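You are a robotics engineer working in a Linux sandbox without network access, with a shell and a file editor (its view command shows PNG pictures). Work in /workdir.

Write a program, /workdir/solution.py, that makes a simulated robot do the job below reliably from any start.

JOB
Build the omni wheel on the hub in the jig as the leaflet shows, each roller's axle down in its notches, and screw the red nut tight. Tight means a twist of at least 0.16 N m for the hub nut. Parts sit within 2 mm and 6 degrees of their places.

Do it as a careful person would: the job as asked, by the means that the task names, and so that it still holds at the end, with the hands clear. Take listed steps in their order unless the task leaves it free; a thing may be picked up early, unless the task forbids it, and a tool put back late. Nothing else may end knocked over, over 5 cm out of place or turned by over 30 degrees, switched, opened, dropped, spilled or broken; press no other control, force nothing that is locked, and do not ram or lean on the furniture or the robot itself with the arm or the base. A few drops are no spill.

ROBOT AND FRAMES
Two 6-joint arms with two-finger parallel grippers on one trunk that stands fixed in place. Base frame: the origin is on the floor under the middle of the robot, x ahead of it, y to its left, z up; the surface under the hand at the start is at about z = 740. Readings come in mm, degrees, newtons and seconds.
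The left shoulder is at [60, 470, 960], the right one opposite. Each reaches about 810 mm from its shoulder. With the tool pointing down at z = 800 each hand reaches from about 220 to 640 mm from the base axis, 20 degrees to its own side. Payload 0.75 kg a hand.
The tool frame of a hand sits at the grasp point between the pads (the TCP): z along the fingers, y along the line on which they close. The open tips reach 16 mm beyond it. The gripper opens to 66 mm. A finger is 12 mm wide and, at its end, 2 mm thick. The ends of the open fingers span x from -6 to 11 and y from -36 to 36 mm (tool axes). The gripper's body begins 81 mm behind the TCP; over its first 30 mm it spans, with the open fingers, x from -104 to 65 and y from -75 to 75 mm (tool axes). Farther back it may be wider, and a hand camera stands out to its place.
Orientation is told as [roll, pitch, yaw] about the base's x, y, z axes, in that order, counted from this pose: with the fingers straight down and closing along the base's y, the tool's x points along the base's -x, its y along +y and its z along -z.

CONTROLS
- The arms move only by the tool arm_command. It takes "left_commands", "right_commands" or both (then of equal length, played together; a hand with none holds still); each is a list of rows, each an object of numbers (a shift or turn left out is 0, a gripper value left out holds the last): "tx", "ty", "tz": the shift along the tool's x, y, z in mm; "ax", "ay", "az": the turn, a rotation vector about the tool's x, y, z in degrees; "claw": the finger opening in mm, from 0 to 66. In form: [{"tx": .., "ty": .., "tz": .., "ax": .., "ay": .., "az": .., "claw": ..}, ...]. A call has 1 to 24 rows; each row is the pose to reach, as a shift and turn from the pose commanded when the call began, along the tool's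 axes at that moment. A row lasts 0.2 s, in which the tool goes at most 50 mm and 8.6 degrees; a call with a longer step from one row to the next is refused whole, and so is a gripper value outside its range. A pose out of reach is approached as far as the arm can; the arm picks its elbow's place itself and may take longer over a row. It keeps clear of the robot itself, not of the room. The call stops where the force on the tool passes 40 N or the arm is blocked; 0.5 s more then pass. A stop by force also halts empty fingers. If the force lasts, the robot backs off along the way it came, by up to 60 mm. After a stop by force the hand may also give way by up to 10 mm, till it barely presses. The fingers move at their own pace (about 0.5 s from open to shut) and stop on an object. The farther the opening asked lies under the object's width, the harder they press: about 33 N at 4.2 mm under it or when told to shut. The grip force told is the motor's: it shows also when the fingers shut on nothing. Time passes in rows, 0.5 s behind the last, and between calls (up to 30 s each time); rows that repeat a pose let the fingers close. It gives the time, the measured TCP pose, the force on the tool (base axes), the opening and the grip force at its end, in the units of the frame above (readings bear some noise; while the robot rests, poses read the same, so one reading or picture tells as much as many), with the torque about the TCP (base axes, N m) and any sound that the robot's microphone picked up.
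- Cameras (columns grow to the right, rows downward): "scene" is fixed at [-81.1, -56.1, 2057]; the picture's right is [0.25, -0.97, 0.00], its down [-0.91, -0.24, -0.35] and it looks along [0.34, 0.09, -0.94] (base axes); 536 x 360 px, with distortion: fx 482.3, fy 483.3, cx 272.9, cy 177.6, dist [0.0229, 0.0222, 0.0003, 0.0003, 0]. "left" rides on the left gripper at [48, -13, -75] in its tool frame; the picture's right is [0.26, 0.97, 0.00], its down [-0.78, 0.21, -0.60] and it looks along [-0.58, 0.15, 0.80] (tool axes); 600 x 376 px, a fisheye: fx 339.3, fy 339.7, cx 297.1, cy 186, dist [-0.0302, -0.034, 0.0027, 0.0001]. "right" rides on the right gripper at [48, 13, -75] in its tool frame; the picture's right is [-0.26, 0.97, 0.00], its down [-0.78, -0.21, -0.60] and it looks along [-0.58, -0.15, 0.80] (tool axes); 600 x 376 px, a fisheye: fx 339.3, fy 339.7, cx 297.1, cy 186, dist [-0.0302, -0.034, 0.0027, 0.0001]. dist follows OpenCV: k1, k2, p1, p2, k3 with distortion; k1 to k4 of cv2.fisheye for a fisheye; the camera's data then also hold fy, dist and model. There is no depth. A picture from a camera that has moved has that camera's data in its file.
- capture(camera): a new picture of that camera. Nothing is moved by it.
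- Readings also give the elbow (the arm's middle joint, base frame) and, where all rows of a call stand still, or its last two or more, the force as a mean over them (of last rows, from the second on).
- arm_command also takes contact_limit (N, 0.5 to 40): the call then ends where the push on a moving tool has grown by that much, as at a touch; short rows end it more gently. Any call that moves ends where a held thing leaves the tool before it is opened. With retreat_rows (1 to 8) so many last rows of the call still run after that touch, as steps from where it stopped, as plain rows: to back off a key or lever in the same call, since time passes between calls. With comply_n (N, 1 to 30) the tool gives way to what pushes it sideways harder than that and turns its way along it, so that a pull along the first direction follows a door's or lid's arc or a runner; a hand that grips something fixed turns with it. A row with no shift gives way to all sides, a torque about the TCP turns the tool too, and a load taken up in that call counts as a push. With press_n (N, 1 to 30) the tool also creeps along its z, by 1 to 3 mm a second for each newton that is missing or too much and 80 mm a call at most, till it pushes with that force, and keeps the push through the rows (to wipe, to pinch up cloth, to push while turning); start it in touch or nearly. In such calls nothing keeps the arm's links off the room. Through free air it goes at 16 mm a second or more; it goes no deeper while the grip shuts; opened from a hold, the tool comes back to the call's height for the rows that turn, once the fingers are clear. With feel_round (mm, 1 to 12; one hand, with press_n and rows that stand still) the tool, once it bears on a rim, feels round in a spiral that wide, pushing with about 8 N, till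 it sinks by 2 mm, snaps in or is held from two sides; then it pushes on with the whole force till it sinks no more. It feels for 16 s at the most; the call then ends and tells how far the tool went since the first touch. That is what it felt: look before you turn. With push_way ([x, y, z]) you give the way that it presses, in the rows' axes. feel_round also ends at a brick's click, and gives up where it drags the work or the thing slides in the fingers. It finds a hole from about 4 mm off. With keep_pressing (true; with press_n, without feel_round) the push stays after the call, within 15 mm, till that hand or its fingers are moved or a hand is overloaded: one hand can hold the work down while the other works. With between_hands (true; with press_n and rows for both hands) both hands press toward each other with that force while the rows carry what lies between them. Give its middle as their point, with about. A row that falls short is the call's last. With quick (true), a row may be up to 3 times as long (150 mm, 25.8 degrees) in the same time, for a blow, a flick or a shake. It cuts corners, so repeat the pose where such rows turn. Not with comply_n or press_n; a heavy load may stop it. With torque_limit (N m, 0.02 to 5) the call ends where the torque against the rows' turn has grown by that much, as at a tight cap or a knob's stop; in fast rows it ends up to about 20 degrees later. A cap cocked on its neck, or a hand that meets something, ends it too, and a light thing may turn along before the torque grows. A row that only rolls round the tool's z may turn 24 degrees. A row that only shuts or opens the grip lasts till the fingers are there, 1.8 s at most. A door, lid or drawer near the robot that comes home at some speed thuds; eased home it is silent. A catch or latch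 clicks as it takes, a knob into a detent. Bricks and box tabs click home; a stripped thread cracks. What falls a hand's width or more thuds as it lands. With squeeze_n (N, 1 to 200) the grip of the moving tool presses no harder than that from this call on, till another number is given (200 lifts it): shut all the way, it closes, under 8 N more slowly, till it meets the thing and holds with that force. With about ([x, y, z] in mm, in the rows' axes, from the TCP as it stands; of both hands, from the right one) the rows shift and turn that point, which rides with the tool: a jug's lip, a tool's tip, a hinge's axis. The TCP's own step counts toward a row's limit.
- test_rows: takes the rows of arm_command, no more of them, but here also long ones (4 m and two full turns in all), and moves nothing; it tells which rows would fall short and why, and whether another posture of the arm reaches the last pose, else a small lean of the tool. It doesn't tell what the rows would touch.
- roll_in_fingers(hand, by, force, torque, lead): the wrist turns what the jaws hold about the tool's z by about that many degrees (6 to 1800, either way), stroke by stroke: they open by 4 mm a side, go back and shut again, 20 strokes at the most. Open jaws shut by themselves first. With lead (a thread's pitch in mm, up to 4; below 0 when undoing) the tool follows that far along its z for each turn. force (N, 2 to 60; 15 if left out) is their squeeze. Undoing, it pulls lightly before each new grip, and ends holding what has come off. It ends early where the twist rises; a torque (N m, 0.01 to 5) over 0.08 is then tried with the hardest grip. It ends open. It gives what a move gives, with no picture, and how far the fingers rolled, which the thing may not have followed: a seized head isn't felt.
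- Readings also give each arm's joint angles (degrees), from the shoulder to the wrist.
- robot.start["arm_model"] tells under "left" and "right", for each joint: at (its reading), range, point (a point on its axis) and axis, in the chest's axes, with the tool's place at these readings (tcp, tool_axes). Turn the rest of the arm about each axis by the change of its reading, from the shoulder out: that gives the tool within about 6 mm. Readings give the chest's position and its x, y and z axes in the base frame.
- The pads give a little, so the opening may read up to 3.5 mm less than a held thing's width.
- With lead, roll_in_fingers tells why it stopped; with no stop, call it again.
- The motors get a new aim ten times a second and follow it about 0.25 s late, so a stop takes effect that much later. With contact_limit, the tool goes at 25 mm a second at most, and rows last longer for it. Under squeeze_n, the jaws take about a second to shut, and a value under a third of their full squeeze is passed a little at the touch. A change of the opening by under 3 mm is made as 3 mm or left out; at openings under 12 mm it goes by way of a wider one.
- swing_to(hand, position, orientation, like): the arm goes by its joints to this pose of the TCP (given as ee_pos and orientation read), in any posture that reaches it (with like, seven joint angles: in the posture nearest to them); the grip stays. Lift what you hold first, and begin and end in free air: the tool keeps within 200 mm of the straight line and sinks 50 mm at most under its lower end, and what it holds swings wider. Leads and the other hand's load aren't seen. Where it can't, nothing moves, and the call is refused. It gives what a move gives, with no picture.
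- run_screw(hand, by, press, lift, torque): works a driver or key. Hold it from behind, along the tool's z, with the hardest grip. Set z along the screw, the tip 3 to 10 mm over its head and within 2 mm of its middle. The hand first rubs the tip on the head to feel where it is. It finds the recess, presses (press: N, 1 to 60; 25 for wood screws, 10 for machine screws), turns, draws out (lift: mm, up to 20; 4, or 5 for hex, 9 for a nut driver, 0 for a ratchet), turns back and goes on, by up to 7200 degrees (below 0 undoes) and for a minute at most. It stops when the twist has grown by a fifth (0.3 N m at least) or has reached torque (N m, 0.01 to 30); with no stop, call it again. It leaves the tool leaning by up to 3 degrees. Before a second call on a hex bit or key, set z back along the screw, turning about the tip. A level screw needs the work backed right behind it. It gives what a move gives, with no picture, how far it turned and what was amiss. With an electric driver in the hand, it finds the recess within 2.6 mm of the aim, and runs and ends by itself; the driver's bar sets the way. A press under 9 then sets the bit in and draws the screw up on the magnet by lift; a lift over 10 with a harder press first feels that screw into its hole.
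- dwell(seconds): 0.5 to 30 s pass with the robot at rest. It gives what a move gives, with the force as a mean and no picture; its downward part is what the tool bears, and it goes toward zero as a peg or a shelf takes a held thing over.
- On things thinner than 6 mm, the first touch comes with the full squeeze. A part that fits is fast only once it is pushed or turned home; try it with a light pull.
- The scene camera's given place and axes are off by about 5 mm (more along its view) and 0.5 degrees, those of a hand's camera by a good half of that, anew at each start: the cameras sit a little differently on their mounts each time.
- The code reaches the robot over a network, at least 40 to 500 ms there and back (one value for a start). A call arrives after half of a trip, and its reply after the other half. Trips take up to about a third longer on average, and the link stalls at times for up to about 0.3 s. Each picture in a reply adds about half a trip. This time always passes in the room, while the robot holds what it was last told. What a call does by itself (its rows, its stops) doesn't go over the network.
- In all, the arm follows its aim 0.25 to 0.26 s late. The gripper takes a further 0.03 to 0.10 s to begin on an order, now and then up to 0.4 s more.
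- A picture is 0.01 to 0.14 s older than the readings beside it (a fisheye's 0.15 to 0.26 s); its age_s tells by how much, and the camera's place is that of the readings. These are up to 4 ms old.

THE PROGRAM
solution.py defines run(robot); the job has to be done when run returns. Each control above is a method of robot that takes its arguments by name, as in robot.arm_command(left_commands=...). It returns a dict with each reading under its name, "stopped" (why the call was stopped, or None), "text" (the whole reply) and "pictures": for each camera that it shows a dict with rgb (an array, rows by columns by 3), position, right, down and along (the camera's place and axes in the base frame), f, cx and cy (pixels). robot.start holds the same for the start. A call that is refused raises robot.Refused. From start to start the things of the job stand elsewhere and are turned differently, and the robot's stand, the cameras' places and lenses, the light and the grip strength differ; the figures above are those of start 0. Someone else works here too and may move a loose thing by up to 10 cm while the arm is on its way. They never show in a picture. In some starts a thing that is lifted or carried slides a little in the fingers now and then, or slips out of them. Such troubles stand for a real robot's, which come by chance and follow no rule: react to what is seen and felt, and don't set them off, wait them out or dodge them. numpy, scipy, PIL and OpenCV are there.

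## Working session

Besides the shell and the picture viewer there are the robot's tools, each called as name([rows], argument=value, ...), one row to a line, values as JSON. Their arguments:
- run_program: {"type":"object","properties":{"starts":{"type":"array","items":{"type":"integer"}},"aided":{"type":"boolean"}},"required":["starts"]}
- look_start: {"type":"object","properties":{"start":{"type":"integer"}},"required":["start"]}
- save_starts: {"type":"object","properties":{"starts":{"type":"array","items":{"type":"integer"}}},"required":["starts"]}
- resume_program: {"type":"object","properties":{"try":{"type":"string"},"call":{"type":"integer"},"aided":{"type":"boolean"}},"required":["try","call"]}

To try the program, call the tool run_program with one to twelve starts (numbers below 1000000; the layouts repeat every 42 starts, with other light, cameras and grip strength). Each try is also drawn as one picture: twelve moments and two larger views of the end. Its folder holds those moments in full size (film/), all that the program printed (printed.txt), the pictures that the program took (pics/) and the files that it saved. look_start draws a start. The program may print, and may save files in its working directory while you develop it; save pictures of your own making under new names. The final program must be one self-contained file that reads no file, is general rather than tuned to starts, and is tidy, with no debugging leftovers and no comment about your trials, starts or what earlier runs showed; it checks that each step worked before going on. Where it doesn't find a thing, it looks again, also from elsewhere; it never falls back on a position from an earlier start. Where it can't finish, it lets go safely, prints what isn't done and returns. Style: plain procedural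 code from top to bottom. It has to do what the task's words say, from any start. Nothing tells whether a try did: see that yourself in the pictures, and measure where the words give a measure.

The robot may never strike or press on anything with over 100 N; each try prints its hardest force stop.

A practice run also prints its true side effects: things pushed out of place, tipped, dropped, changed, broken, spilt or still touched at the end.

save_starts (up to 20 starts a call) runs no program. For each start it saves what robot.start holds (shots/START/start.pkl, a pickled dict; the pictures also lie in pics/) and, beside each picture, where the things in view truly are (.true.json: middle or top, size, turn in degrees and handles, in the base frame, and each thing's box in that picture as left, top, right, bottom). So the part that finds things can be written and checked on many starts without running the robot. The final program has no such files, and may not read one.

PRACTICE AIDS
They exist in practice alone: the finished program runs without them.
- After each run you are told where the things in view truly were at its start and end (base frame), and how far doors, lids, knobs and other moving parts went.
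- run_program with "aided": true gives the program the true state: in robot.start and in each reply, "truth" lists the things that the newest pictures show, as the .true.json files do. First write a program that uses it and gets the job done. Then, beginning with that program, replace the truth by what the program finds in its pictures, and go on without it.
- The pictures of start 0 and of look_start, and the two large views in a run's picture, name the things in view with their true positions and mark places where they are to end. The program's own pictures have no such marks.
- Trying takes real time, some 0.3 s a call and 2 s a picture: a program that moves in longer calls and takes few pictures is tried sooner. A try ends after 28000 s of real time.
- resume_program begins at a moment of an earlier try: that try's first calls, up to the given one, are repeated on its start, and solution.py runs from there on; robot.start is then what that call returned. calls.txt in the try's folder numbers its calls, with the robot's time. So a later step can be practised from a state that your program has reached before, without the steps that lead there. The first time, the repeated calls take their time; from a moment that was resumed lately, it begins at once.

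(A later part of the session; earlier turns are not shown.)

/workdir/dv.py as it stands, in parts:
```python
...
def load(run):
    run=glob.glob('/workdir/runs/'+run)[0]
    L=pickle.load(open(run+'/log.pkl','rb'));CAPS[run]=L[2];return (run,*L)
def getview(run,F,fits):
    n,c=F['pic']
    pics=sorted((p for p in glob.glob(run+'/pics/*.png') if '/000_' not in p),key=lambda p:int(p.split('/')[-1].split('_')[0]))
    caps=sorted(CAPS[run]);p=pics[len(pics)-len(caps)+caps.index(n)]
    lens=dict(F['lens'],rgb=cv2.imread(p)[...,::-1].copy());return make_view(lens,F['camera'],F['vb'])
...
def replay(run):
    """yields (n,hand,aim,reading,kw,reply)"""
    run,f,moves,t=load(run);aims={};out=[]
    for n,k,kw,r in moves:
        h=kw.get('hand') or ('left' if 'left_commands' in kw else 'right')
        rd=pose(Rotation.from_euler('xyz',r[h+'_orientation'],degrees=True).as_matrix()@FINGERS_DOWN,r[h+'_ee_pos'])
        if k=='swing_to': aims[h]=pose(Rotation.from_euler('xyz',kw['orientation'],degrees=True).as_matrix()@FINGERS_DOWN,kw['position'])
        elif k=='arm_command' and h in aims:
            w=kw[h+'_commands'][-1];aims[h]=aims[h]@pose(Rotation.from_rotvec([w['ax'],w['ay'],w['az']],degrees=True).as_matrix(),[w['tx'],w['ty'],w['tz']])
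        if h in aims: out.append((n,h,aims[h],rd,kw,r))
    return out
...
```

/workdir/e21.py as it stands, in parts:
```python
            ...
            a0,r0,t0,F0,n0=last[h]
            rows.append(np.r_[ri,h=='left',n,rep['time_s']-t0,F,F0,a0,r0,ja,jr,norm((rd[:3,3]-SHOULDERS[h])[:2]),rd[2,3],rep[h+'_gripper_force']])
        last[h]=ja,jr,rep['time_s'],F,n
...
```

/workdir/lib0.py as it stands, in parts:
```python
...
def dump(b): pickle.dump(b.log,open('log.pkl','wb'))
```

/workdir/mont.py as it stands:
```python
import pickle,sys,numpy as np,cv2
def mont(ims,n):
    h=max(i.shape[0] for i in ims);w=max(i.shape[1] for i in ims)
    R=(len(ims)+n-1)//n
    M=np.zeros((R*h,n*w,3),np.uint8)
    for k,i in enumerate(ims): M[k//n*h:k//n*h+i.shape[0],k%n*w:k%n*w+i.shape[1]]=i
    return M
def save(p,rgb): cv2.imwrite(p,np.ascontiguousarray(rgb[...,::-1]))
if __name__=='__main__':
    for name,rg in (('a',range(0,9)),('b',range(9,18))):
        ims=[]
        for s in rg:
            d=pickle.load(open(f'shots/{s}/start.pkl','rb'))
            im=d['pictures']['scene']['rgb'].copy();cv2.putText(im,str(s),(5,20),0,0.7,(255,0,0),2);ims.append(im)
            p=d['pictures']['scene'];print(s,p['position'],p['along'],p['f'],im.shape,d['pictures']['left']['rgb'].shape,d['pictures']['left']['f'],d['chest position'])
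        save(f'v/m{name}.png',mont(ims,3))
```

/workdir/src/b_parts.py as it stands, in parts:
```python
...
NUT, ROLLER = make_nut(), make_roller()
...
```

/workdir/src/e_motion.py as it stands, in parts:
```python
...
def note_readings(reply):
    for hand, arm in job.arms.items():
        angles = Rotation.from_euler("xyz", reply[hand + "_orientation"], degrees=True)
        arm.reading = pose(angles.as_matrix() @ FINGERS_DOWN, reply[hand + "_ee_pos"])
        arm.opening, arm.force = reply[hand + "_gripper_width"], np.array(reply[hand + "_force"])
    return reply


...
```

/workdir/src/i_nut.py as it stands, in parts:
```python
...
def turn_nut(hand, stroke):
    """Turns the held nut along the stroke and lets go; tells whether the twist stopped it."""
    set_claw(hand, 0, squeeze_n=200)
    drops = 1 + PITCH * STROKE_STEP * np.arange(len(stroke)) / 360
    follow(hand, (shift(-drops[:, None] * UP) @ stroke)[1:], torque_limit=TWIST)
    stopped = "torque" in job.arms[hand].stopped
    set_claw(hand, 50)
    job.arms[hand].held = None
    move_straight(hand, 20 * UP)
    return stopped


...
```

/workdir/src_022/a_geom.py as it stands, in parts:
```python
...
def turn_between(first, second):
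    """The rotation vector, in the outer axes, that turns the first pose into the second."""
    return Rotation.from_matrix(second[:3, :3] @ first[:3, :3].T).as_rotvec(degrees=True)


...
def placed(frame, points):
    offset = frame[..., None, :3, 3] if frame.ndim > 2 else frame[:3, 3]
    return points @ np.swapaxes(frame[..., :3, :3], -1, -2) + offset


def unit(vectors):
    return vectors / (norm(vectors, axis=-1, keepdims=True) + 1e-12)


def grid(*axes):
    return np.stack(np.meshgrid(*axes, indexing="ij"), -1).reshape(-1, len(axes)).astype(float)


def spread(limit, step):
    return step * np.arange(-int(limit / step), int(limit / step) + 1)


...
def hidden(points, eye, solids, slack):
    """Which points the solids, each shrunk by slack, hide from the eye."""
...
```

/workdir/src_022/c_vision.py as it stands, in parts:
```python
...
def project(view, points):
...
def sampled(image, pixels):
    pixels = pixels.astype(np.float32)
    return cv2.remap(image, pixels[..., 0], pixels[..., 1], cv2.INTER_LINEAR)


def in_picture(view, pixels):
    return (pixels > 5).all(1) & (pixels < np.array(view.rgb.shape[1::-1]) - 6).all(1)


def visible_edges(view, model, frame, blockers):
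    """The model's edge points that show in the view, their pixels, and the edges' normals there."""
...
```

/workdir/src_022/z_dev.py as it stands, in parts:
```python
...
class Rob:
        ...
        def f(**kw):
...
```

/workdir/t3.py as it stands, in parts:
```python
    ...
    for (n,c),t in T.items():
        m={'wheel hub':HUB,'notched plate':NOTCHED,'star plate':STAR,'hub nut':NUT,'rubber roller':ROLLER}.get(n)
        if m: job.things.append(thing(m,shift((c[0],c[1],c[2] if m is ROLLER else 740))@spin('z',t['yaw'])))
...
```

View /workdir/v/a.png

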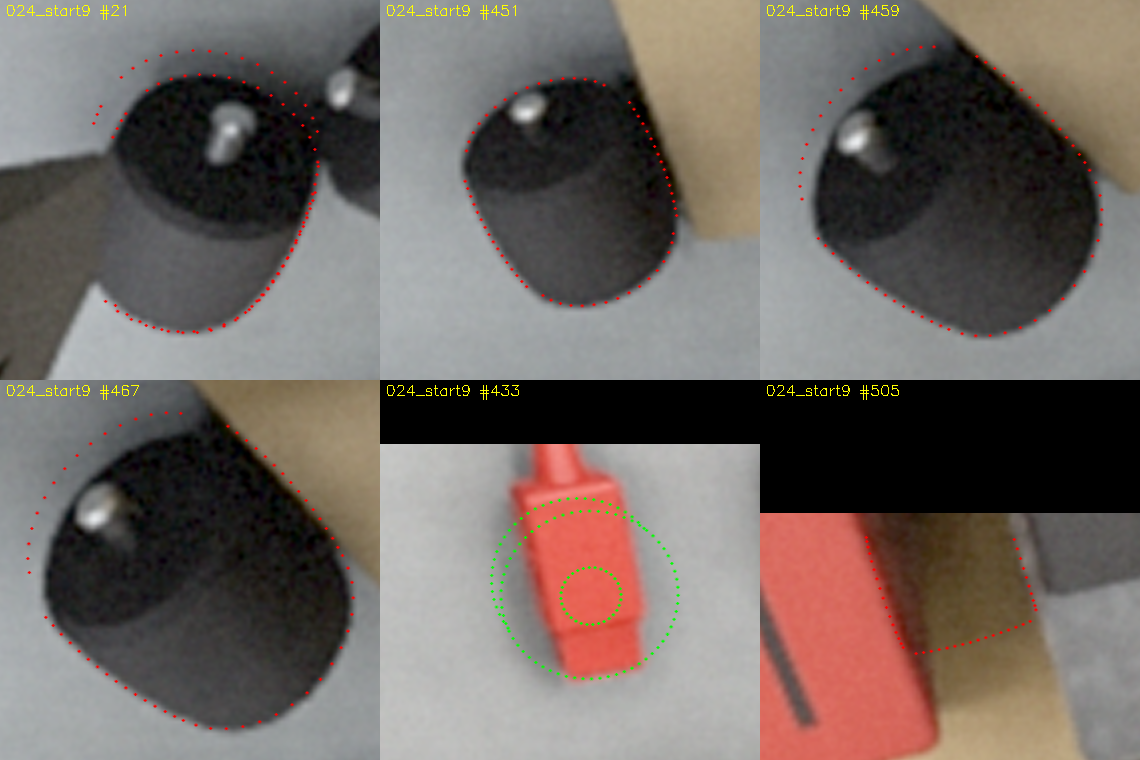

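```bash
cd /workdir && cat > e22.py <<'EOF'
from dv import *
rows=[]
def rubber(view,frame,blockers):
    eye=view.camera[:3,3]
    toward=unit(placed(inv(frame),eye)*(1,0,1));side=np.cross((0,1,0),toward)
    ang,y=grid(spread(60,15),spread(8,2)).T;ang=np.radians(ang)[:,None]
    pts=placed(frame,11*(np.cos(ang)*toward+np.sin(ang)*side)+y[:,None]*(0,1,0))
    px=project(view,pts);k=in_picture(view,px)&~hidden(pts,eye,view.blockers+list(blockers),-1)
    if k.sum()<5: return np.nan,np.nan,np.nan,np.nan
    c=sampled(view.smooth,px[k][None])[0]
    _,pix,nrm=visible_edges(view,ROLLER,frame,blockers)
    o=sampled(view.smooth,(pix+nrm*9)[None])[0]
    ref=np.percentile(o.mean(1),75)
    return np.median(c.mean(1))/ref,np.percentile(c.mean(1),90)/ref,np.percentile(np.ptp(c,axis=1),75)/ref,(o.mean(1)>1.4*np.median(c.mean(1))).mean()
for r in sorted(glob.glob('runs/02[124]*')):
    run,fits,moves,truth=load(r[5:])
    hub=[t for n in sorted(truth) if truth[n] for t in truth[n] if t['name']=='wheel hub'][0]['centre']
    off=np.array(hub[:2])-[F for F in fits if F['model']=='hub'][0]['guess'][:2,3]
    for F in fits:
        if F['doubt'][0]!=15 or F['model']!='roller' or F['guess'][2,3]>765 or F['count']<10: continue
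        T=truth[F['pic'][0]] or []
        c=np.array([t['centre'][:2] for t in T if t['name']=='rubber roller' and t['centre'][2]<770]).reshape(-1,2)
        d=norm(c-F['pose'][:2,3]-off,axis=1).min() if len(c) else 999
        first=[f for f in fits if f['pic']==F['pic']][0] is F
        v=getview(run,F,fits)
        rows.append((run[-11:],F['pic'][0],first,d,F['count'],F['share'],F['pose'][2,3]-F['guess'][2,3],*rubber(v,F['pose'],F['blockers']),norm(F['pose'][:2,3]+off-hub[:2])))
pickle.dump(rows,open('/tmp/rows.pkl','wb'))
for first in (True,False):
    A=np.array([r[3:] for r in rows if r[2]==first and r[3]<22])
    print(first,len(A))
    for k,n in enumerate('d count share dz med p90 chroma ring dist'.split()): print('  ',n,np.nanpercentile(A[:,k],[0,2,5,25,50,75,95,98,100]))
for r in rows:
    if (r[3]>=22 and r[5]>.5) or (r[3]<22 and r[5]<.77 and r[2]): print(r[:3],np.array(r[3:]))
EOF
python3 e22.py
```

```text
True 344
   d [0.16 0.49 0.76 1.54 2.47 3.47 6.58 8.6  9.7 ]
   count [24. 41. 50. 60. 62. 62. 63. 64. 64.]
   share [0.39 0.76 0.87 0.97 1.   1.   1.   1.   1.  ]
   dz [-8.87 -3.7  -2.41 -0.61 -0.06  0.47  3.51  5.42 14.16]
   med [0.06 0.12 0.13 0.2  0.24 0.27 0.3  0.32 0.37]
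   p90 [0.08 0.15 0.19 0.26 0.31 0.35 0.4  0.43 0.77]
   chroma [0.01 0.01 0.01 0.02 0.02 0.03 0.07 0.07 0.09]
   ring [0.68 0.8  0.86 1.   1.   1.   1.   1.   1.  ]
   dist [ 71.27  79.22  92.45 127.47 162.77 215.48 315.   320.97 344.18]
False 20
   d [ 0.98  1.    1.02  1.94  2.65  4.88 12.04 14.12 15.5 ]
   count [15.   18.04 22.6  33.   49.5  61.25 62.   62.   62.  ]
   share [0.7  0.71 0.72 0.97 1.   1.   1.   1.   1.  ]
   dz [-21.16 -18.23 -13.84  -0.43  -0.06   0.78   6.29   8.3    9.65]
   med [0.18 0.19 0.21 0.24 0.26 0.26 0.34 0.35 0.36]
   p90 [0.25 0.25 0.27 0.3  0.33 0.34 0.41 0.42 0.42]
   chroma [0.01 0.01 0.01 0.02 0.02 0.04 0.07 0.07 0.07]
   ring [0.83 0.84 0.85 0.94 1.   1.   1.   1.   1.  ]
   dist [ 84.92  86.94  89.97 120.64 139.27 168.38 191.38 203.09 210.9 ]
('/021_start1', 449, True) [ 9.69 24.    0.39  9.15  0.23  0.4   0.03  1.   97.4 ]
('/022_start1', 448, True) [ 9.7  26.    0.42 14.16  0.22  0.77  0.03  1.   99.68]
('/022_start4', 443, True) [524.82  35.     0.56 -13.93   0.38   0.55   0.17   0.69 388.01]
('/022_start4', 443, False) [523.24  36.     0.62  15.85   0.14   0.51   0.07   0.88 382.43]
('/022_start4', 445, True) [542.76  37.     0.6  -23.31   0.39   0.54   0.17   0.69 407.09]
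('/022_start4', 449, True) [557.49  43.     0.69  -7.81   0.39   0.66   0.21   0.69 421.31]
('/022_start4', 453, True) [567.78  34.     0.55  -6.79   0.34   0.52   0.17   0.61 431.5 ]
('/022_start4', 455, True) [556.18  32.     0.52  -8.36   0.3    0.47   0.17   0.68 418.55]
('/022_start4', 459, True) [565.68  35.     0.56  -5.73   0.37   0.82   0.28   0.71 429.85]
('/022_start4', 459, False) [500.79  26.     0.72 -14.71   0.28   0.33   0.06   0.67 353.91]
('/022_start4', 461, True) [550.31  34.     0.53   0.57   0.45   0.77   0.24   0.66 413.21]
('/022_start4', 465, True) [559.84  33.     0.53  -6.5    0.27   0.55   0.17   0.76 424.65]
('/022_start4', 465, False) [492.47  27.     0.69  -7.31   0.3    0.35   0.05   0.69 348.34]
('/022_start4', 467, True) [560.46  33.     0.53  -1.44   0.33   0.52   0.18   0.61 424.71]
('/022_start4', 471, True) [571.37  35.     0.56   0.16   0.43   0.87   0.29   0.63 435.34]
('/022_start4', 473, True) [562.35  35.     0.55   0.31   0.64   0.9    0.25   0.35 422.61]
('/022_start4', 477, True) [571.07  38.     0.61  -5.27   0.48   0.85   0.29   0.63 433.78]
('/022_start4', 477, False) [495.07  31.     0.58  13.32   0.29   0.33   0.04   0.62 353.76]
('/022_start4', 481, True) [576.46  35.     0.56  -0.01   0.44   0.86   0.28   0.65 441.91]
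('/022_start4', 485, True) [581.54  38.     0.61   6.73   0.36   0.85   0.27   0.66 447.49]
('/022_start4', 487, True) [563.91  38.     0.59   3.75   0.28   0.65   0.22   0.75 429.19]
('/022_start4', 491, True) [571.16  35.     0.55   4.41   0.42   0.85   0.29   0.65 436.85]
('/022_start4', 493, True) [567.24  33.     0.52   7.45   0.49   0.77   0.21   0.39 428.08]
('/022_start4', 497, True) [572.97  36.     0.58  -6.59   0.36   0.52   0.16   0.53 435.73]
('/022_start4', 497, False) [496.24  38.     0.61 -16.71   0.29   0.34   0.05   0.61 350.77]
('/022_start4', 499, True) [560.7   32.     0.52  -6.31   0.36   0.49   0.17   0.48 421.69]
('/022_start9', 487, True) [614.24  45.     0.73 -14.4    0.33   0.61   0.02   0.81 527.16]
('/022_start9', 490, True) [617.    34.     0.53  -5.21   0.48   0.64   0.03   0.66 529.55]
('/022_start9', 495, True) [615.7   39.     0.63  -7.4    0.33   0.59   0.02   0.82 529.36]
('/022_start9', 497, True) [617.85  42.     0.68 -26.79   0.69   0.76   0.02   0.29 529.84]
('/022_start9', 499, True) [617.25  36.     0.56  10.51   0.64   0.75   0.02   0.39 530.26]
('/022_start9', 509, True) [618.24  38.     0.61   1.99   0.43   0.46   0.03   0.69 534.9 ]
('/022_start9', 512, True) [614.95  36.     0.58 -24.67   0.33   0.84   0.07   0.84 529.25]
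('/022_start9', 514, True) [609.98  38.     0.61  -7.52   0.37   0.95   0.09   0.82 523.57]
('/022_start9', 524, True) [627.96  35.     0.56  -3.36   0.45   0.73   0.02   0.53 540.15]
('/022_start9', 527, True) [604.47  40.     0.65 -12.17   0.34   0.99   0.15   0.79 519.97]
('/022_start9', 530, True) [603.26  41.     0.66   7.69   0.36   0.97   0.11   0.81 517.43]
('/022_start9', 542, True) [623.94  34.     0.53   6.59   0.46   0.79   0.02   0.53 536.4 ]
('/022_start9', 545, True) [605.48  36.     0.58   7.39   0.4    0.93   0.09   0.77 521.12]
('/022_start9', 548, True) [605.7   34.     0.55   2.88   0.36   0.92   0.07   0.81 520.63]
('/022_start9', 560, True) [635.35  33.     0.53 -12.17   0.45   0.84   0.02   0.52 546.75]
('/022_start9', 563, True) [607.9   36.     0.58   5.75   0.43   0.93   0.09   0.79 523.89]
('/022_start9', 566, True) [604.89  40.     0.65  -5.89   0.37   0.99   0.07   0.81 519.11]
('/022_start9', 578, True) [624.94  37.     0.6   -2.57   0.46   0.73   0.02   0.53 537.69]
('/022_start9', 581, True) [602.81  46.     0.74 -11.17   0.32   1.08   0.12   0.79 516.81]
('/022_start9', 584, True) [598.79  38.     0.61  -3.45   0.39   1.01   0.12   0.74 512.26]
('/022_start9', 597, True) [628.04  35.     0.56  16.29   0.47   0.75   0.02   0.52 540.35]
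('/022_start9', 600, True) [603.68  39.     0.63 -17.27   0.39   1.08   0.15   0.68 519.84]
('/022_start9', 603, True) [600.84  40.     0.65  -4.42   0.45   1.13   0.17   0.68 516.29]
('/022_start9', 614, True) [616.83  38.     0.61 -27.93   0.54   0.94   0.02   0.52 526.45]
('/022_start9', 617, True) [612.77  22.     0.79   0.42   0.58   0.74   0.02   0.61 519.23]
('/022_start9', 620, True) [603.62  16.     0.84  -1.48   0.35   0.64   0.03   0.95 510.57]
('/022_start9', 623, True) [600.32  26.     0.9  -21.15   0.37   0.97   0.03   0.93 509.92]
('/022_start9', 629, True) [623.85  17.     0.77  -9.49   0.35   0.58   0.02   0.95 530.44]
('/022_start9', 642, True) [  9.24  48.     0.75   3.1    0.15   0.28   0.02   1.   158.4 ]
('/024_start9', 427, True) [614.27  49.     0.79 -17.7    0.33   0.67   0.02   0.94 529.02]
('/024_start9', 430, True) [616.52  42.     0.66  -0.01   0.55   0.72   0.03   0.5  529.38]
('/024_start9', 433, True) [610.18  51.     0.8  -11.43   0.32   0.7    0.02   0.94 524.12]
('/024_start9', 436, True) [616.09  33.     0.52   7.85   0.43   0.63   0.03   0.81 530.17]
('/024_start9', 439, True) [614.51  54.     0.87 -14.13   0.34   0.73   0.02   0.92 528.73]
('/024_start9', 442, True) [615.21  46.     0.72 -26.71   0.55   0.68   0.04   0.39 527.84]
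('/024_start9', 445, True) [610.49  40.     0.65 -13.51   0.32   0.71   0.02   0.98 524.06]
('/024_start9', 451, True) [  3.22  49.     0.77  -2.34   0.2    0.29   0.02   1.   162.8 ]
('/024_start9', 459, True) [  8.65  47.     0.73  -2.49   0.14   0.29   0.02   1.   160.07]
('/024_start9', 467, True) [  9.17  43.     0.67   3.12   0.14   0.3    0.01   1.   159.61]
('/024_start9', 475, True) [  5.71  41.     0.64   1.18   0.17   0.31   0.01   1.   162.92]
('/024_start9', 487, True) [  3.19  47.     0.73  -2.51   0.19   0.28   0.02   1.   163.11]
('/024_start9', 499, True) [483.97  38.     0.61  19.17   0.44   0.5    0.01   0.61 421.12]
('/024_start9', 505, True) [562.43  34.     0.81 -17.17   0.29   0.37   0.36   0.98 518.6 ]
```

```bash
cd /workdir && grep -A2000 'checkpoint 11' runs/024_start16/log.txt | grep -v nudge | cut -c1-200 | grep -E 'turn_nut|fit nut|!!|start_nut|take|put_down|travel' | sed 's/<\[[^>]*>//' | awk 'NR<=150' | cut -c1-150
```

```text
 543   760   travel right  err [ 1.1 -1.3  2.9] [-0.4 -0.2 -0.1] j [-45. -25. 119.  -0.  85.   0.] True
 545   767   travel left  err [-2.8  0.9 -1. ] [ 0.1  0.2 -0.4] j [-32.  43.  84.  -2.  50.  -3.] True
 546   767   fit nut #546 103 0.82 d [-3.5 -2.3  2.7] own [-3.5 -2.3  2.7] rot [ 1.7 -0.6  0. ]
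 546   767 take nut[459. 216. 740.] plan(left 0.1 g9 None)
 547   772  travel left  err [-0.5 -0.4  1.4] [0.2 0.1 0.1] j [-34.  48.  75.  -0.  59.  54.] True
 548   772  fit nut #548 105 0.84 d [0.2 0.4 0.9] own [-0.5  0.2  0.9] rot [0.3 1.  0. ]
 559   785  fit nut #559 81 0.69 d [ 0.3 -2.7 -0.6] own [ 2.8  0.3 -0.5] rot [ 0.7 -0.8 -0. ]
 559   785 put_down left 
 560   788  travel left  err [-1.9  1.1  1. ] [ 0.6 -0.  -0.3] j [-56.  49.  77.  -4.  55.   5.] True
 570   800   travel left  err [ 2.4 -2.5  2.6] [-0.3 -0.2 -0.2] j [-56.  44.  83.  -4.  50.   4.] True
 571   800   fit nut #571 108 0.86 d [1.5 1.6 1.6] own [1.5 1.6 1.6] rot [ 2.  -1.3  0. ]
 571   800 take nut[325.  76. 740.] plan(right 0.6 g7 )
 574   811  travel left  err [0.3 1.  4.8] [ 0.1 -0.4 -0.1] j [ 45. -25. 119.  -0.  86.   1.] True
 577   822  travel right  err [-0.5 -1.1 -1.9] [-0.5  0.4  0.1] j [67. 64. 47. -5. 59.  6.] True
 578   822  fit nut #578 106 0.84 d [-2.7 -2.  -3.6] own [-3.2  1.4 -3.5] rot [0.4 1.4 0. ]
 589   834  fit nut #589 98 0.78 d [ 0.8  1.  -0.5] own [ 1.3 -0.2 -0.5] rot [-0.9 -0.6 -0. ]
 589   834 start_nut nut[323.  74. 762.] plan(right 0.6 g7 )
 590   838   travel right  err [ 1.1 -2.3 -1. ] [-0.2  0.1 -0.1] j [ 42.  62.  37.   5.  74. -51.] True
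 591   838   fit nut #591 89 0.71 d [-0.1  0.1 -0.1] own [ 0.1  0.1 -0.1] rot [ 0.8 -0.7  0. ]
 592   840   travel right  err [-0.5 -1.7 -0.5] [-0.1  0.2 -0.1] j [ 42.  62.  40.   5.  72. -51.] True
 593   840   fit nut #593 87 0.70 d [-0.1  0.   0.1] own [0.  0.1 0.1] rot [ 0.2 -0.6  0. ]
 596   843   fit nut #596 88 0.70 d [-0.2 -0.   0.3] own [-0.   0.2  0.3] rot [ 0.7 -0.9  0. ]
 598   844   fit nut #598 90 0.71 d [-0.1 -0.   0.3] own [-0.1  0.1  0.3] rot [-0.1 -0.7 -0. ]
 600   846   fit nut #600 94 0.75 d [-0.1 -0.   0. ] own [-0.   0.1  0. ] rot [ 0.4 -0.   0. ]
 602   847   fit nut #602 89 0.71 d [-0.  -0.2  0.3] own [-0.2  0.   0.3] rot [0.  0.1 0. ]
 604   849   fit nut #604 93 0.74 d [-0.1 -0.1  0.1] own [-0.1  0.1  0.1] rot [ 0.3 -0.   0. ]
 610   855  fit nut #610 91 0.74 d [-0.1  0.6  0. ] own [0.6 0.1 0. ] rot [ 0.6 -0.   0. ]
 615   866  turn_nut right .. -> False
 617   873  travel right  err [-1.1 -1.4 -1. ] [-0.5  0.  -0.2] j [ 42.  62.  40.   4.  72. -51.] True
 618   873   fit nut #618 104 0.83 d [0.  0.  0.2] own [0.  0.  0.2] rot [ 0.   0.1 -0. ]
 627   889  turn_nut right .. -> False
 629   897  travel right  err [-0.6  0.3  1. ] [-0.2 -0.2 -0.1] j [ 42.  62.  39.   4.  72. -51.] True
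 630   897   fit nut #630 105 0.83 d [ 0.1  0.1 -0.6] own [ 0.1  0.1 -0.6] rot [ 0.1 -0.  -0. ]
 640   914  turn_nut right .. -> False
 642   922  travel right  err [0.2 2.6 1.5] [ 0.1 -0.3  0.3] j [ 40.  61.  40.  10.  71. -66.] True
 643   922   fit nut #643 96 0.76 d [-0.1  0.1 -0.6] own [-0.1  0.1 -0.6] rot [-0.3 -0.1  0. ]
 654   939  turn_nut right .. -> False
 656   946  travel right  err [-0.9 -0.   0.9] [-0.  -0.1  0.1] j [ 42.  61.  40.   4.  71. -50.] True
 657   946   fit nut #657 101 0.80 d [ 0.1  0.1 -0.4] own [ 0.1  0.1 -0.4] rot [-0.1 -0.1  0. ]
 666   963  turn_nut right .. -> False
 668   970  travel right  err [0.4 0.2 2.7] [-0.1 -0.4 -0.1] j [ 40.  61.  42.  10.  70. -65.] True
 669   970   fit nut #669 93 0.74 d [-0.1  0.1 -0.7] own [-0.1  0.1 -0.7] rot [-0.3 -0.4  0. ]
 680   989  turn_nut right .. -> False
 682   997  travel right  err [-0.2  0.4  1.7] [ 0.2 -0.2  0.2] j [ 42.  61.  40.   4.  71. -50.] True
 683   997   fit nut #683 98 0.78 d [-0.   0.1 -0.5] own [-0.   0.1 -0.5] rot [-0.1  0.1 -0. ]
 692  1012  turn_nut right .. -> False
 694  1020  travel right  err [0.4 1.  1.7] [ 0.  -0.5 -0.1] j [ 40.  61.  42.  10.  69. -65.] True
 695  1020   fit nut #695 101 0.80 d [-0.   0.2 -0.8] own [-0.   0.2 -0.8] rot [-0.2 -0.2 -0. ]
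 706  1039  turn_nut right .. -> False
 708  1046  travel right  err [-1.9 -0.9  0.4] [ 0.  -0.   0.1] j [ 42.  62.  40.   5.  72. -55.] True
 709  1046   fit nut #709 108 0.86 d [-0.   0.2 -0.6] own [-0.   0.2 -0.6] rot [0.1 0.1 0. ]
 718  1064  turn_nut right .. -> False
 720  1072  travel right  err [0.3 1.8 0.8] [-0.  -0.2 -0.2] j [ 40.  61.  42.  10.  69. -64.] True
 721  1072   fit nut #721 106 0.84 d [ 0.   0.1 -0.8] own [ 0.   0.1 -0.8] rot [ 0.  -0.4 -0. ]
 732  1089  turn_nut right .. -> False
 734  1097  travel right  err [-1.3  0.2  0.8] [-0.  -0.3 -0. ] j [ 40.  61.  43.  10.  69. -65.] True
 735  1097   fit nut #735 103 0.82 d [-0.1  0.2 -0.6] own [-0.1  0.2 -0.6] rot [-0.1 -0.2 -0. ]
 745  1113  turn_nut right .. -> False
 747  1121  travel right  err [-2.2 -0.7  0.5] [-0.1 -0.2 -0. ] j [ 40.  61.  43.  10.  69. -65.] True
 748  1121   fit nut #748 100 0.79 d [ 0.1  0.2 -0.6] own [ 0.1  0.2 -0.6] rot [-0.1 -0.2 -0. ]
 757  1137  turn_nut right .. -> False
 759  1145  travel right  err [-0.9  1.1  2.2] [-0.  -0.2  0.1] j [ 42.  63.  39.   4.  72. -55.] True
 760  1145   fit nut #760 97 0.77 d [-0.2  0.2 -0.6] own [-0.2  0.2 -0.6] rot [-0.1 -0.   0. ]
 771  1163  turn_nut right .. -> False
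 773  1170  travel right  err [-1.8 -0.8  2.9] [-0.2 -0.5 -0. ] j [ 40.  60.  43.  10.  69. -65.] True
 774  1170   fit nut #774 101 0.80 d [-0.1  0.2 -0.5] own [-0.1  0.2 -0.5] rot [-0.1 -0.2 -0. ]
 784  1187  turn_nut right .. -> False
 786  1195  travel right  err [-0.4  0.5  2.5] [ 0.1 -0.4  0.2] j [ 42.  62.  39.   4.  72. -57.] True
 787  1195   fit nut #787 95 0.75 d [-0.2  0.2 -1. ] own [-0.2  0.2 -1. ] rot [-0.2 -0.   0. ]
 796  1212  turn_nut right .. -> False
 798  1219  travel right  err [-0.8 -0.7  1.2] [ 0.1 -0.1  0.2] j [ 42.  62.  41.   4.  71. -51.] True
 799  1219   fit nut #799 99 0.79 d [ 0.   0.2 -0.5] own [ 0.   0.2 -0.5] rot [0.  0.1 0. ]
 807  1234   !! arm_command stopped in row 6 (right hand): the held thing left the tool; the commanded pose is now the measured one []
 810  1238  turn_nut right .. -> False
 812  1245  travel right  err [-0.6 -0.1  2.2] [-0.3 -0.3  0.2] j [ 42.  62.  40.   4.  71. -51.] True
 813  1245   fit nut #813 95 0.76 d [-0.2  0.2 -0.2] own [-0.2  0.2 -0.2] rot [-0.2 -0.3  0. ]
 819  1254   !! arm_command stopped in row 9 (right hand): the torque grew by the amount asked; the commanded pose is now the measured one []
 822  1258  turn_nut right .. -> True
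 823  1262  travel right  err [-0.  -0.7  1.1] [-0.1 -0.1  0. ] j [ 42.  62.  40.   4.  71. -51.] True
 824  1262   fit nut #824 94 0.75 d [-0.1  0.2  0.1] own [-0.1  0.2  0.1] rot [-0.2 -0.1 -0. ]
 834  1279  turn_nut right .. -> False
 836  1287  travel right  err [-1.  -0.1  1.9] [-0.3 -0.4  0.1] j [ 40.  61.  42.  10.  69. -65.] True
 837  1287   fit nut #837 101 0.80 d [-0.1  0.2  0.3] own [-0.1  0.2  0.3] rot [-0.1  0.  -0. ]
 844  1299   !! arm_command stopped in row 12 (right hand): the force on the tool passed its limit at 42 N (the readings are from after the stop); the
 847  1303  turn_nut right .. -> False
 848  1307  travel right  err [-1.2  1.1  2.3] [ 0.  -0.2  0.1] j [ 42.  62.  40.   4.  71. -51.] True
 849  1307   fit nut #849 92 0.73 d [ 0.1  0.2 -0.1] own [ 0.1  0.2 -0.1] rot [-0.2  0.2  0. ]
 854  1315   !! arm_command stopped in row 9 (right hand): the torque grew by the amount asked; the commanded pose is now the measured one []
 857  1318  turn_nut right .. -> True
 858  1322  travel right  err [-0.7  0.2 -0.9] [-0.2  0.   0. ] j [ 42.  63.  39.   4.  71. -52.] True
 859  1322   fit nut #859 96 0.76 d [-0.1  0.3 -0. ] own [-0.1  0.3 -0. ] rot [-0.1 -0.2  0. ]
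 867  1337   !! arm_command stopped in row 8 (right hand): the held thing left the tool; the commanded pose is now the measured one []
 870  1341  turn_nut right .. -> False
 872  1348  travel right  err [1.1 0.9 1.6] [-0.3 -0.2 -0.1] j [ 42.  63.  39.   4.  72. -50.] True
 873  1348   fit nut #873 97 0.77 d [-0.3  0.3  0.1] own [-0.3  0.3  0.1] rot [-0.2 -0.4 -0. ]
 881  1362   !! arm_command stopped in row 8 (right hand): the held thing left the tool; the commanded pose is now the measured one []
 884  1366  turn_nut right .. -> False
 886  1374  travel right  err [0.6 0.8 1.5] [-0.3 -0.2 -0.1] j [ 42.  63.  39.   4.  72. -52.] True
 887  1374   fit nut #887 95 0.75 d [-0.   0.3 -0.2] own [-0.   0.3 -0.2] rot [-0.2  0.1  0. ]
 895  1389   !! arm_command stopped in row 8 (right hand): the held thing left the tool; the commanded pose is now the measured one []
 898  1393  turn_nut right .. -> False
 900  1400  travel right  err [1.4 0.7 1.5] [ 0.  -0.5 -0. ] j [ 42.  63.  39.   4.  71. -52.] True
 901  1400   fit nut #901 103 0.82 d [-0.1  0.2  0.1] own [-0.1  0.2  0.1] rot [-0.3 -0.4 -0. ]
 908  1408   !! arm_command stopped in row 3 (right hand): the torque grew by the amount asked; the commanded pose is now the measured one []
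 911  1412  turn_nut right .. -> True
 912  1414  travel right  err [-1.2 -1.9 -2. ] [-0.4  0.3  0. ] j [ 42.  63.  40.   4.  71. -51.] True
 913  1414   fit nut #913 93 0.74 d [-0.2  0.2  0.3] own [-0.2  0.2  0.3] rot [-0.2 -0.3 -0. ]
 921  1429   !! arm_command stopped in row 8 (right hand): the held thing left the tool; the commanded pose is now the measured one []
 924  1433  turn_nut right .. -> False
 926  1440  travel right  err [-0.7 -0.2  1.6] [-0.1 -0.3 -0.1] j [ 42.  62.  41.   4.  71. -50.] True
 927  1440   fit nut #927 88 0.70 d [-0.3  0.3 -0.2] own [-0.3  0.3 -0.2] rot [-0.5 -0.1  0. ]
 934  1454   !! arm_command stopped in row 8 (right hand): the held thing left the tool; the commanded pose is now the measured one []
 937  1457  turn_nut right .. -> False
 939  1465  travel right  err [1.5 0.6 2.4] [-0.2 -0.3 -0.1] j [ 42.  63.  39.   4.  72. -52.] True
 940  1465   fit nut #940 96 0.76 d [-0.   0.1 -0.2] own [-0.   0.1 -0.2] rot [-0.2 -0.  -0. ]
 948  1481   !! arm_command stopped in row 8 (right hand): the held thing left the tool; the commanded pose is now the measured one []
 951  1485  turn_nut right .. -> False
 953  1492  travel right  err [ 0.2 -0.   0.6] [ 0.  -0.4 -0. ] j [ 42.  62.  40.   4.  71. -52.] True
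 954  1492   fit nut #954 96 0.76 d [-0.   0.2  0.1] own [-0.   0.2  0.1] rot [-0.3 -0.1  0. ]
 961  1502   !! arm_command stopped in row 9 (right hand): the torque grew by the amount asked; the commanded pose is now the measured one []
 964  1506  turn_nut right .. -> True
 965  1509  travel right  err [-0.9  0.1  0.4] [-0.1  0.1  0.1] j [ 42.  63.  39.   4.  72. -52.] True
 966  1509   fit nut #966 106 0.84 d [-0.1  0.2 -0.2] own [-0.1  0.2 -0.2] rot [ 0.  -0.2 -0. ]
 974  1521   !! arm_command stopped in row 10 (right hand): the torque grew by the amount asked; the commanded pose is now the measured one []
 977  1525  turn_nut right .. -> True
 978  1528  travel right  err [ 0.2 -0.6  1.2] [-0.2 -0.3 -0.1] j [ 42.  62.  40.   4.  71. -50.] True
 979  1528   fit nut #979 101 0.80 d [0.  0.2 0.1] own [0.  0.2 0.1] rot [-0.3 -0.1  0. ]
 981  1537 travel right  err [1.3 0.2 1.9] [-0.2 -0.4  0.1] j [-45. -25. 120.   0.  85.   0.] True
```

```bash
cd /workdir && cat > e23.py <<'EOF'
from dv import *
run,fits,moves,truth=load(sys.argv[1]);a=int(sys.argv[2]);b=int(sys.argv[3]) if len(sys.argv)>3 else 9999
ev=[]
for n,T in truth.items():
    t=[t for t in T or [] if t['name']=='hub nut'];h=[t for t in T or [] if t['name']=='star plate']
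    if t and a<=n<=b: ev.append((n,'      nut yaw %s z %s star %s'%(t[0]['yaw'],t[0]['centre'][2],h[0]['yaw'] if h else '')))
last=None
for n,h,aim,rd,kw,r in replay(sys.argv[1]):
    if a<=n<=b and 'torque_limit' in kw:
        lean=np.degrees(np.arccos(-rd[2,2]))
        ev.append((n,'%d rows %d turned %.0f lean %.0f w %.1f->%.1f gf %.0f F %s->%s T %s->%s %s'%(n,len(kw[h+'_commands']),turn_between(last[0],rd)[2],lean,last[1][h+'_gripper_width'],r[h+'_gripper_width'],r[h+'_gripper_force'],last[1][h+'_force'],r[h+'_force'],last[1][h+'_wrist_torque'][2],r[h+'_wrist_torque'][2],(r['stopped'] or '')[11:50].replace('(right hand)','').replace('(left hand)',''))))
    last=rd,r
for n,s in sorted(ev): print(s)
EOF
python3 e23.py 024_start16 740; python3 -c "
from dv import *
run,fits,moves,truth=load('024_start16');print([t for t in truth[979] if t['name']=='hub nut'])"
```

```text
742 rows 16 turned -94 lean 18 w 30.7->28.8 gf 21 F [-7.7, -6.6, 3.7]->[-9.5, -9.2, 6.6] T 0.04->0.08 
743 rows 9 turned -54 lean 19 w 28.8->28.8 gf 21 F [-9.5, -9.2, 6.6]->[-9.3, -11.3, 6.2] T 0.08->0.16 
      nut yaw -164.0 z 814.0 star -93.0
754 rows 16 turned -96 lean 18 w 30.9->29.0 gf 21 F [-13.2, -10.8, 2.7]->[-9.1, -10.1, 5.9] T -0.03->0.11 
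755 rows 9 turned -53 lean 19 w 29.0->29.0 gf 21 F [-9.1, -10.1, 5.9]->[-9.5, -10.7, 4.3] T 0.11->0.16 
      nut yaw 61.0 z 814.0 star -92.0
768 rows 16 turned -95 lean 13 w 29.0->29.0 gf 21 F [3.6, 3.2, 3.7]->[-10.7, -10.4, 1.8] T 0.01->0.09 
769 rows 9 turned -54 lean 14 w 29.0->28.8 gf 21 F [-10.7, -10.4, 1.8]->[-11.1, -12.0, 0.4] T 0.09->0.12 
      nut yaw -80.0 z 813.0 star -91.0
781 rows 16 turned -94 lean 18 w 31.1->31.1 gf 21 F [0.7, 0.4, 4.7]->[-6.2, -7.1, 4.6] T 0.03->0.09 
782 rows 9 turned -54 lean 19 w 31.1->31.1 gf 21 F [-6.2, -7.1, 4.6]->[-8.4, -10.2, 3.2] T 0.09->0.15 
      nut yaw 131.0 z 812.0 star -91.0
793 rows 16 turned -95 lean 13 w 30.7->30.7 gf 21 F [-15.2, -13.2, 1.5]->[-10.1, -9.3, 2.5] T -0.01->0.1 
794 rows 9 turned -54 lean 14 w 30.7->29.8 gf 19 F [-10.1, -9.3, 2.5]->[-11.5, -11.6, 2.6] T 0.1->0.05 
      nut yaw 0.0 z 812.0 star -91.0
806 rows 16 turned -95 lean 13 w 31.1->26.5 gf 21 F [4.6, 3.9, 6.4]->[-15.5, -14.0, 3.3] T 0.0->-0.01 
807 rows 8 turned -31 lean 13 w 26.5->0.0 gf 15 F [-15.5, -14.0, 3.3]->[-2.6, -3.9, -0.5] T -0.01->0.04 row 6 : the held thing left
      nut yaw -10.0 z 812.0 star -91.0
819 rows 16 turned -36 lean 11 w 30.7->29.4 gf 21 F [-10.8, -9.3, 2.0]->[-8.7, -8.3, -0.2] T 0.0->0.1 row 9 : the torque grew by 
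      nut yaw -12.0 z 812.0 star -93.0
831 rows 16 turned -90 lean 13 w 30.4->30.0 gf 20 F [3.1, 2.8, 5.5]->[-13.1, -11.6, 5.3] T 0.08->0.34 
832 rows 9 turned -54 lean 13 w 30.0->20.2 gf 20 F [-13.1, -11.6, 5.3]->[-12.8, -10.6, 1.3] T 0.34->0.14 
      nut yaw -10.0 z 812.0 star -91.0
844 rows 16 turned -64 lean 13 w 29.2->0.0 gf 16 F [7.1, 4.5, 4.9]->[-1.0, -0.2, 8.7] T 0.12->-0.03 row 12 : the force on the t
      nut yaw -10.0 z 812.0 star -90.0
854 rows 16 turned -36 lean 10 w 30.7->29.2 gf 22 F [-6.4, -6.5, 3.1]->[-0.5, -1.1, -0.7] T -0.01->0.0 row 9 : the torque grew by 
      nut yaw -12.0 z 812.0 star -92.0
866 rows 16 turned -90 lean 13 w 30.2->29.6 gf 21 F [5.4, 4.4, 6.3]->[-12.7, -13.7, 4.1] T 0.08->0.37 
867 rows 9 turned -45 lean 13 w 29.6->0.0 gf 15 F [-12.7, -13.7, 4.1]->[0.2, 1.4, 0.4] T 0.37->-0.03 row 8 : the held thing left
      nut yaw -10.0 z 812.0 star -90.0
880 rows 16 turned -92 lean 13 w 30.7->30.2 gf 21 F [1.1, 1.6, 3.1]->[-13.5, -12.2, 4.2] T 0.01->0.34 
881 rows 8 turned -47 lean 13 w 30.2->0.0 gf 16 F [-13.5, -12.2, 4.2]->[9.7, 11.5, -0.1] T 0.34->-0.06 row 8 : the held thing left
      nut yaw -10.0 z 812.0 star -90.0
894 rows 16 turned -93 lean 13 w 30.4->30.2 gf 21 F [5.4, 4.2, 6.9]->[-13.1, -12.5, 3.9] T 0.03->0.33 
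895 rows 8 turned -47 lean 13 w 30.2->0.0 gf 16 F [-13.1, -12.5, 3.9]->[-3.7, -4.6, 0.4] T 0.33->-0.02 row 8 : the held thing left
      nut yaw -10.0 z 812.0 star -91.0
908 rows 16 turned -2 lean 7 w 30.0->29.8 gf 21 F [-12.7, -13.3, 1.1]->[-13.7, -13.9, -1.4] T 0.01->0.02 row 3 : the torque grew by 
      nut yaw -12.0 z 812.0 star -92.0
920 rows 16 turned -88 lean 13 w 30.4->29.6 gf 21 F [4.8, 4.2, 5.7]->[-8.0, -7.4, 4.9] T 0.08->0.36 
921 rows 9 turned -42 lean 13 w 29.6->0.0 gf 16 F [-8.0, -7.4, 4.9]->[-0.6, 0.9, 1.3] T 0.36->0.0 row 8 : the held thing left
      nut yaw -10.0 z 812.0 star -90.0
933 rows 16 turned -92 lean 13 w 30.7->30.0 gf 20 F [0.9, 1.5, 4.0]->[-12.6, -12.3, 4.3] T 0.01->0.28 
934 rows 8 turned -46 lean 13 w 30.0->0.0 gf 15 F [-12.6, -12.3, 4.3]->[4.0, 6.2, 0.5] T 0.28->-0.07 row 8 : the held thing left
      nut yaw -10.0 z 812.0 star -90.0
947 rows 16 turned -93 lean 13 w 30.4->30.0 gf 19 F [-11.3, -10.7, 1.8]->[-9.0, -8.5, 4.9] T -0.01->0.28 
948 rows 8 turned -44 lean 13 w 30.0->0.0 gf 15 F [-9.0, -8.5, 4.9]->[-5.5, -5.6, 0.0] T 0.28->0.02 row 8 : the held thing left
      nut yaw -10.0 z 812.0 star -90.0
961 rows 16 turned -36 lean 10 w 30.4->29.0 gf 21 F [-12.3, -12.4, 1.6]->[3.5, 2.6, -0.4] T 0.0->0.02 row 9 : the torque grew by 
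      nut yaw -12.0 z 812.0 star -91.0
974 rows 16 turned -38 lean 10 w 30.2->29.2 gf 18 F [-9.3, -7.4, 3.3]->[-1.5, -1.6, -1.0] T 0.04->0.05 row 10 : the torque grew by
      nut yaw -12.0 z 812.0 star -92.0
[{'name': 'hub nut', 'centre': [490.0, -70.0, 812.0], 'size': [32.0, 32.0, 15.0], 'yaw': -12.0, 'tilt': 0, 'foot_top_z': [804.0, 819.0]}]
```

```bash
cd /workdir && python3 e23.py 024_start27 740 | cut -c1-170; for r in 021_start0 022_start1 022_start2 022_start3 022_start6 024_start4 024_start27; do echo $r; python3 e23.py $r 0 | grep -B1 -A1 'row ' | cut -c1-150 | sed 's/F \[.*\] T/T/' ; done; awk '$1>=36 && $1<=56' runs/024_start4/log.txt | grep -v nudge | cut -c1-170
```

```text
      nut yaw 128.0 z 814.0 star 178.0
749 rows 14 turned -84 lean 30 w 30.8->30.8 gf 33 F [2.7, -2.9, 5.3]->[-16.9, 11.7, 4.6] T 0.14->0.11 
      nut yaw 43.0 z 814.0 star 178.0
763 rows 14 turned -82 lean 30 w 30.6->29.2 gf 28 F [-4.7, 4.4, 2.5]->[-16.8, 9.3, 3.3] T -0.09->0.19 
      nut yaw -32.0 z 814.0 star 176.0
774 rows 15 turned -85 lean 30 w 28.6->28.6 gf 33 F [-9.3, 11.4, 3.2]->[-15.6, 9.7, 3.7] T -0.07->0.08 
      nut yaw -118.0 z 813.0 star 177.0
786 rows 16 turned -95 lean 35 w 28.8->28.8 gf 33 F [-6.5, 8.3, 4.2]->[-15.7, 10.3, 4.6] T -0.11->0.12 
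      nut yaw 150.0 z 813.0 star 177.0
798 rows 15 turned -89 lean 35 w 28.8->28.8 gf 33 F [4.0, -7.7, 6.3]->[-14.3, 8.7, 3.5] T 0.19->0.15 
      nut yaw 62.0 z 813.0 star 178.0
810 rows 15 turned -89 lean 35 w 28.8->28.6 gf 33 F [-7.5, 8.4, 3.8]->[-16.1, 9.6, 3.7] T 0.02->0.12 
      nut yaw -27.0 z 812.0 star 177.0
823 rows 15 turned -82 lean 30 w 28.8->28.8 gf 34 F [-11.3, 11.5, 3.9]->[-18.4, 11.5, 4.0] T 0.07->0.68 
      nut yaw -109.0 z 812.0 star 176.0
834 rows 15 turned -30 lean 33 w 29.2->27.2 gf 32 F [2.1, -4.0, 3.3]->[-6.4, 5.6, 2.3] T 0.32->0.27 row 6 : the torque grew by t
      nut yaw -108.0 z 812.0 star 179.0
845 rows 16 turned -2 lean 34 w 28.8->28.8 gf 33 F [-8.6, 10.5, 3.6]->[-12.3, 16.0, -0.6] T 0.0->-0.06 row 3 : the torque grew by t
      nut yaw -109.0 z 812.0 star 178.0
021_start0
805 rows 16 turned -96 lean 3 w 30.6->30.6 gf 33 T -0.03->0.03 
806 rows 16 turned -51 lean 3 w 30.6->28.6 gf 32 T 0.03->-0.06 row 10 : the torque grew by 
      nut yaw -35.0 z 812.0 star 90.0
820 rows 16 turned -12 lean 6 w 30.3->28.9 gf 33 T 0.09->0.03 row 5 : the torque grew by t
      nut yaw -34.0 z 812.0 star 91.0
022_start1
      nut yaw 66.0 z 812.0 star -93.0
957 rows 16 turned -23 lean 26 w 30.1->28.8 gf 25 T -0.02->-0.01 row 5 : the torque grew by 
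      nut yaw 54.0 z 812.0 star -92.0
969 rows 16 turned -94 lean 23 w 30.9->27.5 gf 25 T 0.17->0.08 
970 rows 4 turned -23 lean 23 w 27.5->0.0 gf 20 T 0.08->-0.05 row 4 : the held thing left
      nut yaw 55.0 z 812.0 star -91.0
983 rows 16 turned -24 lean 25 w 31.0->28.8 gf 25 T -0.08->0.0 row 6 : the torque grew by 
      nut yaw 55.0 z 812.0 star -91.0
995 rows 16 turned -20 lean 25 w 30.7->29.0 gf 25 T -0.07->0.0 row 5 : the torque grew by 
      nut yaw 55.0 z 812.0 star -91.0
022_start2
842 rows 16 turned -96 lean 2 w 28.4->28.4 gf 29 T 0.07->0.08 
843 rows 15 turned -70 lean 2 w 28.4->28.4 gf 29 T 0.08->0.05 row 13 : the torque grew by
      nut yaw 147.0 z 812.0 star 88.0
857 rows 16 turned -39 lean 3 w 30.1->29.0 gf 29 T 0.08->-0.02 row 9 : the torque grew by 
      nut yaw 148.0 z 812.0 star 90.0
022_start3
849 rows 16 turned -93 lean 23 w 28.8->28.8 gf 33 T 0.03->0.12 
850 rows 6 turned -25 lean 22 w 28.8->0.0 gf 26 T 0.12->-0.15 row 5 : the held thing left 
      nut yaw -126.0 z 812.0 star 1.0
863 rows 16 turned -32 lean 22 w 30.7->29.8 gf 30 T 0.07->0.15 row 7 : the torque grew by t
      nut yaw -127.0 z 812.0 star -2.0
874 rows 16 turned -10 lean 17 w 29.8->28.8 gf 33 T -0.05->-0.04 row 5 : the torque grew by t
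      nut yaw -126.0 z 812.0 star 0.0
022_start6
779 rows 16 turned -96 lean 3 w 30.2->28.6 gf 33 T 0.04->0.06 
780 rows 15 turned -75 lean 3 w 28.6->28.8 gf 33 T 0.06->-0.03 row 15 : the torque grew by 
      nut yaw 152.0 z 812.0 star -1.0
794 rows 16 turned -1 lean 3 w 28.4->28.4 gf 34 T 0.01->0.05 row 4 : the torque grew by t
      nut yaw 150.0 z 812.0 star -2.0
024_start4
695 rows 16 turned -95 lean 2 w 30.8->30.8 gf 33 T -0.07->0.1 
696 rows 16 turned -75 lean 3 w 30.8->28.8 gf 32 T 0.1->-0.04 row 14 : the torque grew by
      nut yaw -35.0 z 812.0 star 0.0
710 rows 16 turned -36 lean 2 w 30.4->28.9 gf 32 T 0.02->-0.04 row 9 : the torque grew by 
      nut yaw -32.0 z 812.0 star 2.0
024_start27
      nut yaw -109.0 z 812.0 star 176.0
834 rows 15 turned -30 lean 33 w 29.2->27.2 gf 32 T 0.32->0.27 row 6 : the torque grew by t
      nut yaw -108.0 z 812.0 star 179.0
845 rows 16 turned -2 lean 34 w 28.8->28.8 gf 33 T 0.0->-0.06 row 3 : the torque grew by t
      nut yaw -109.0 z 812.0 star 178.0
  37    73  glide right [ 330.6 -349.5  746.5] [-0.1 -0.  -1. ] 0.3 -> -0.0
  38    76  set_claw right 0 -> None
  39    77  move_straight right [ 0.  0. 25.] -> True
  40    77  fit notched plate #40 527 0.94 d [-0.2 -0.2  0.1] own [-0.2 -0.1  0.1] rot [ 0.1 -0.2  0.1]
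  40    77 -> True
  40    77 seat_plate notched plate[ 331. -350.  765.] plan(right 0.9 g48 <[ 444.8 -180.7  771.9] y0.3 t0.1>)
  41    81  travel right <[ 448.4 -179.2  847.4] y-159.7 t4.9> err [-1.3 -1.2 -0.9] [-0.1  0.2  0.2] j [38. 48. 66.  0. 71. 12.] True
  42    81  fit notched plate #42 527 0.94 d [ 0.  0. -0.] own [ 0.  0. -0.] rot [-0.  0. -0.]
  48    86  glide right [ 444.8 -180.7  771.9] [-0. -0. -1.] 31.5 -> 31.3
  54    91  glide right [ 444.8 -180.7  771.9] [-0. -0. -1.] 0.5 -> 26.1
  55    93  move_straight right [ 0.   0.  28.9] -> True
  55    93 -> False
  55    93 put_down right None
```

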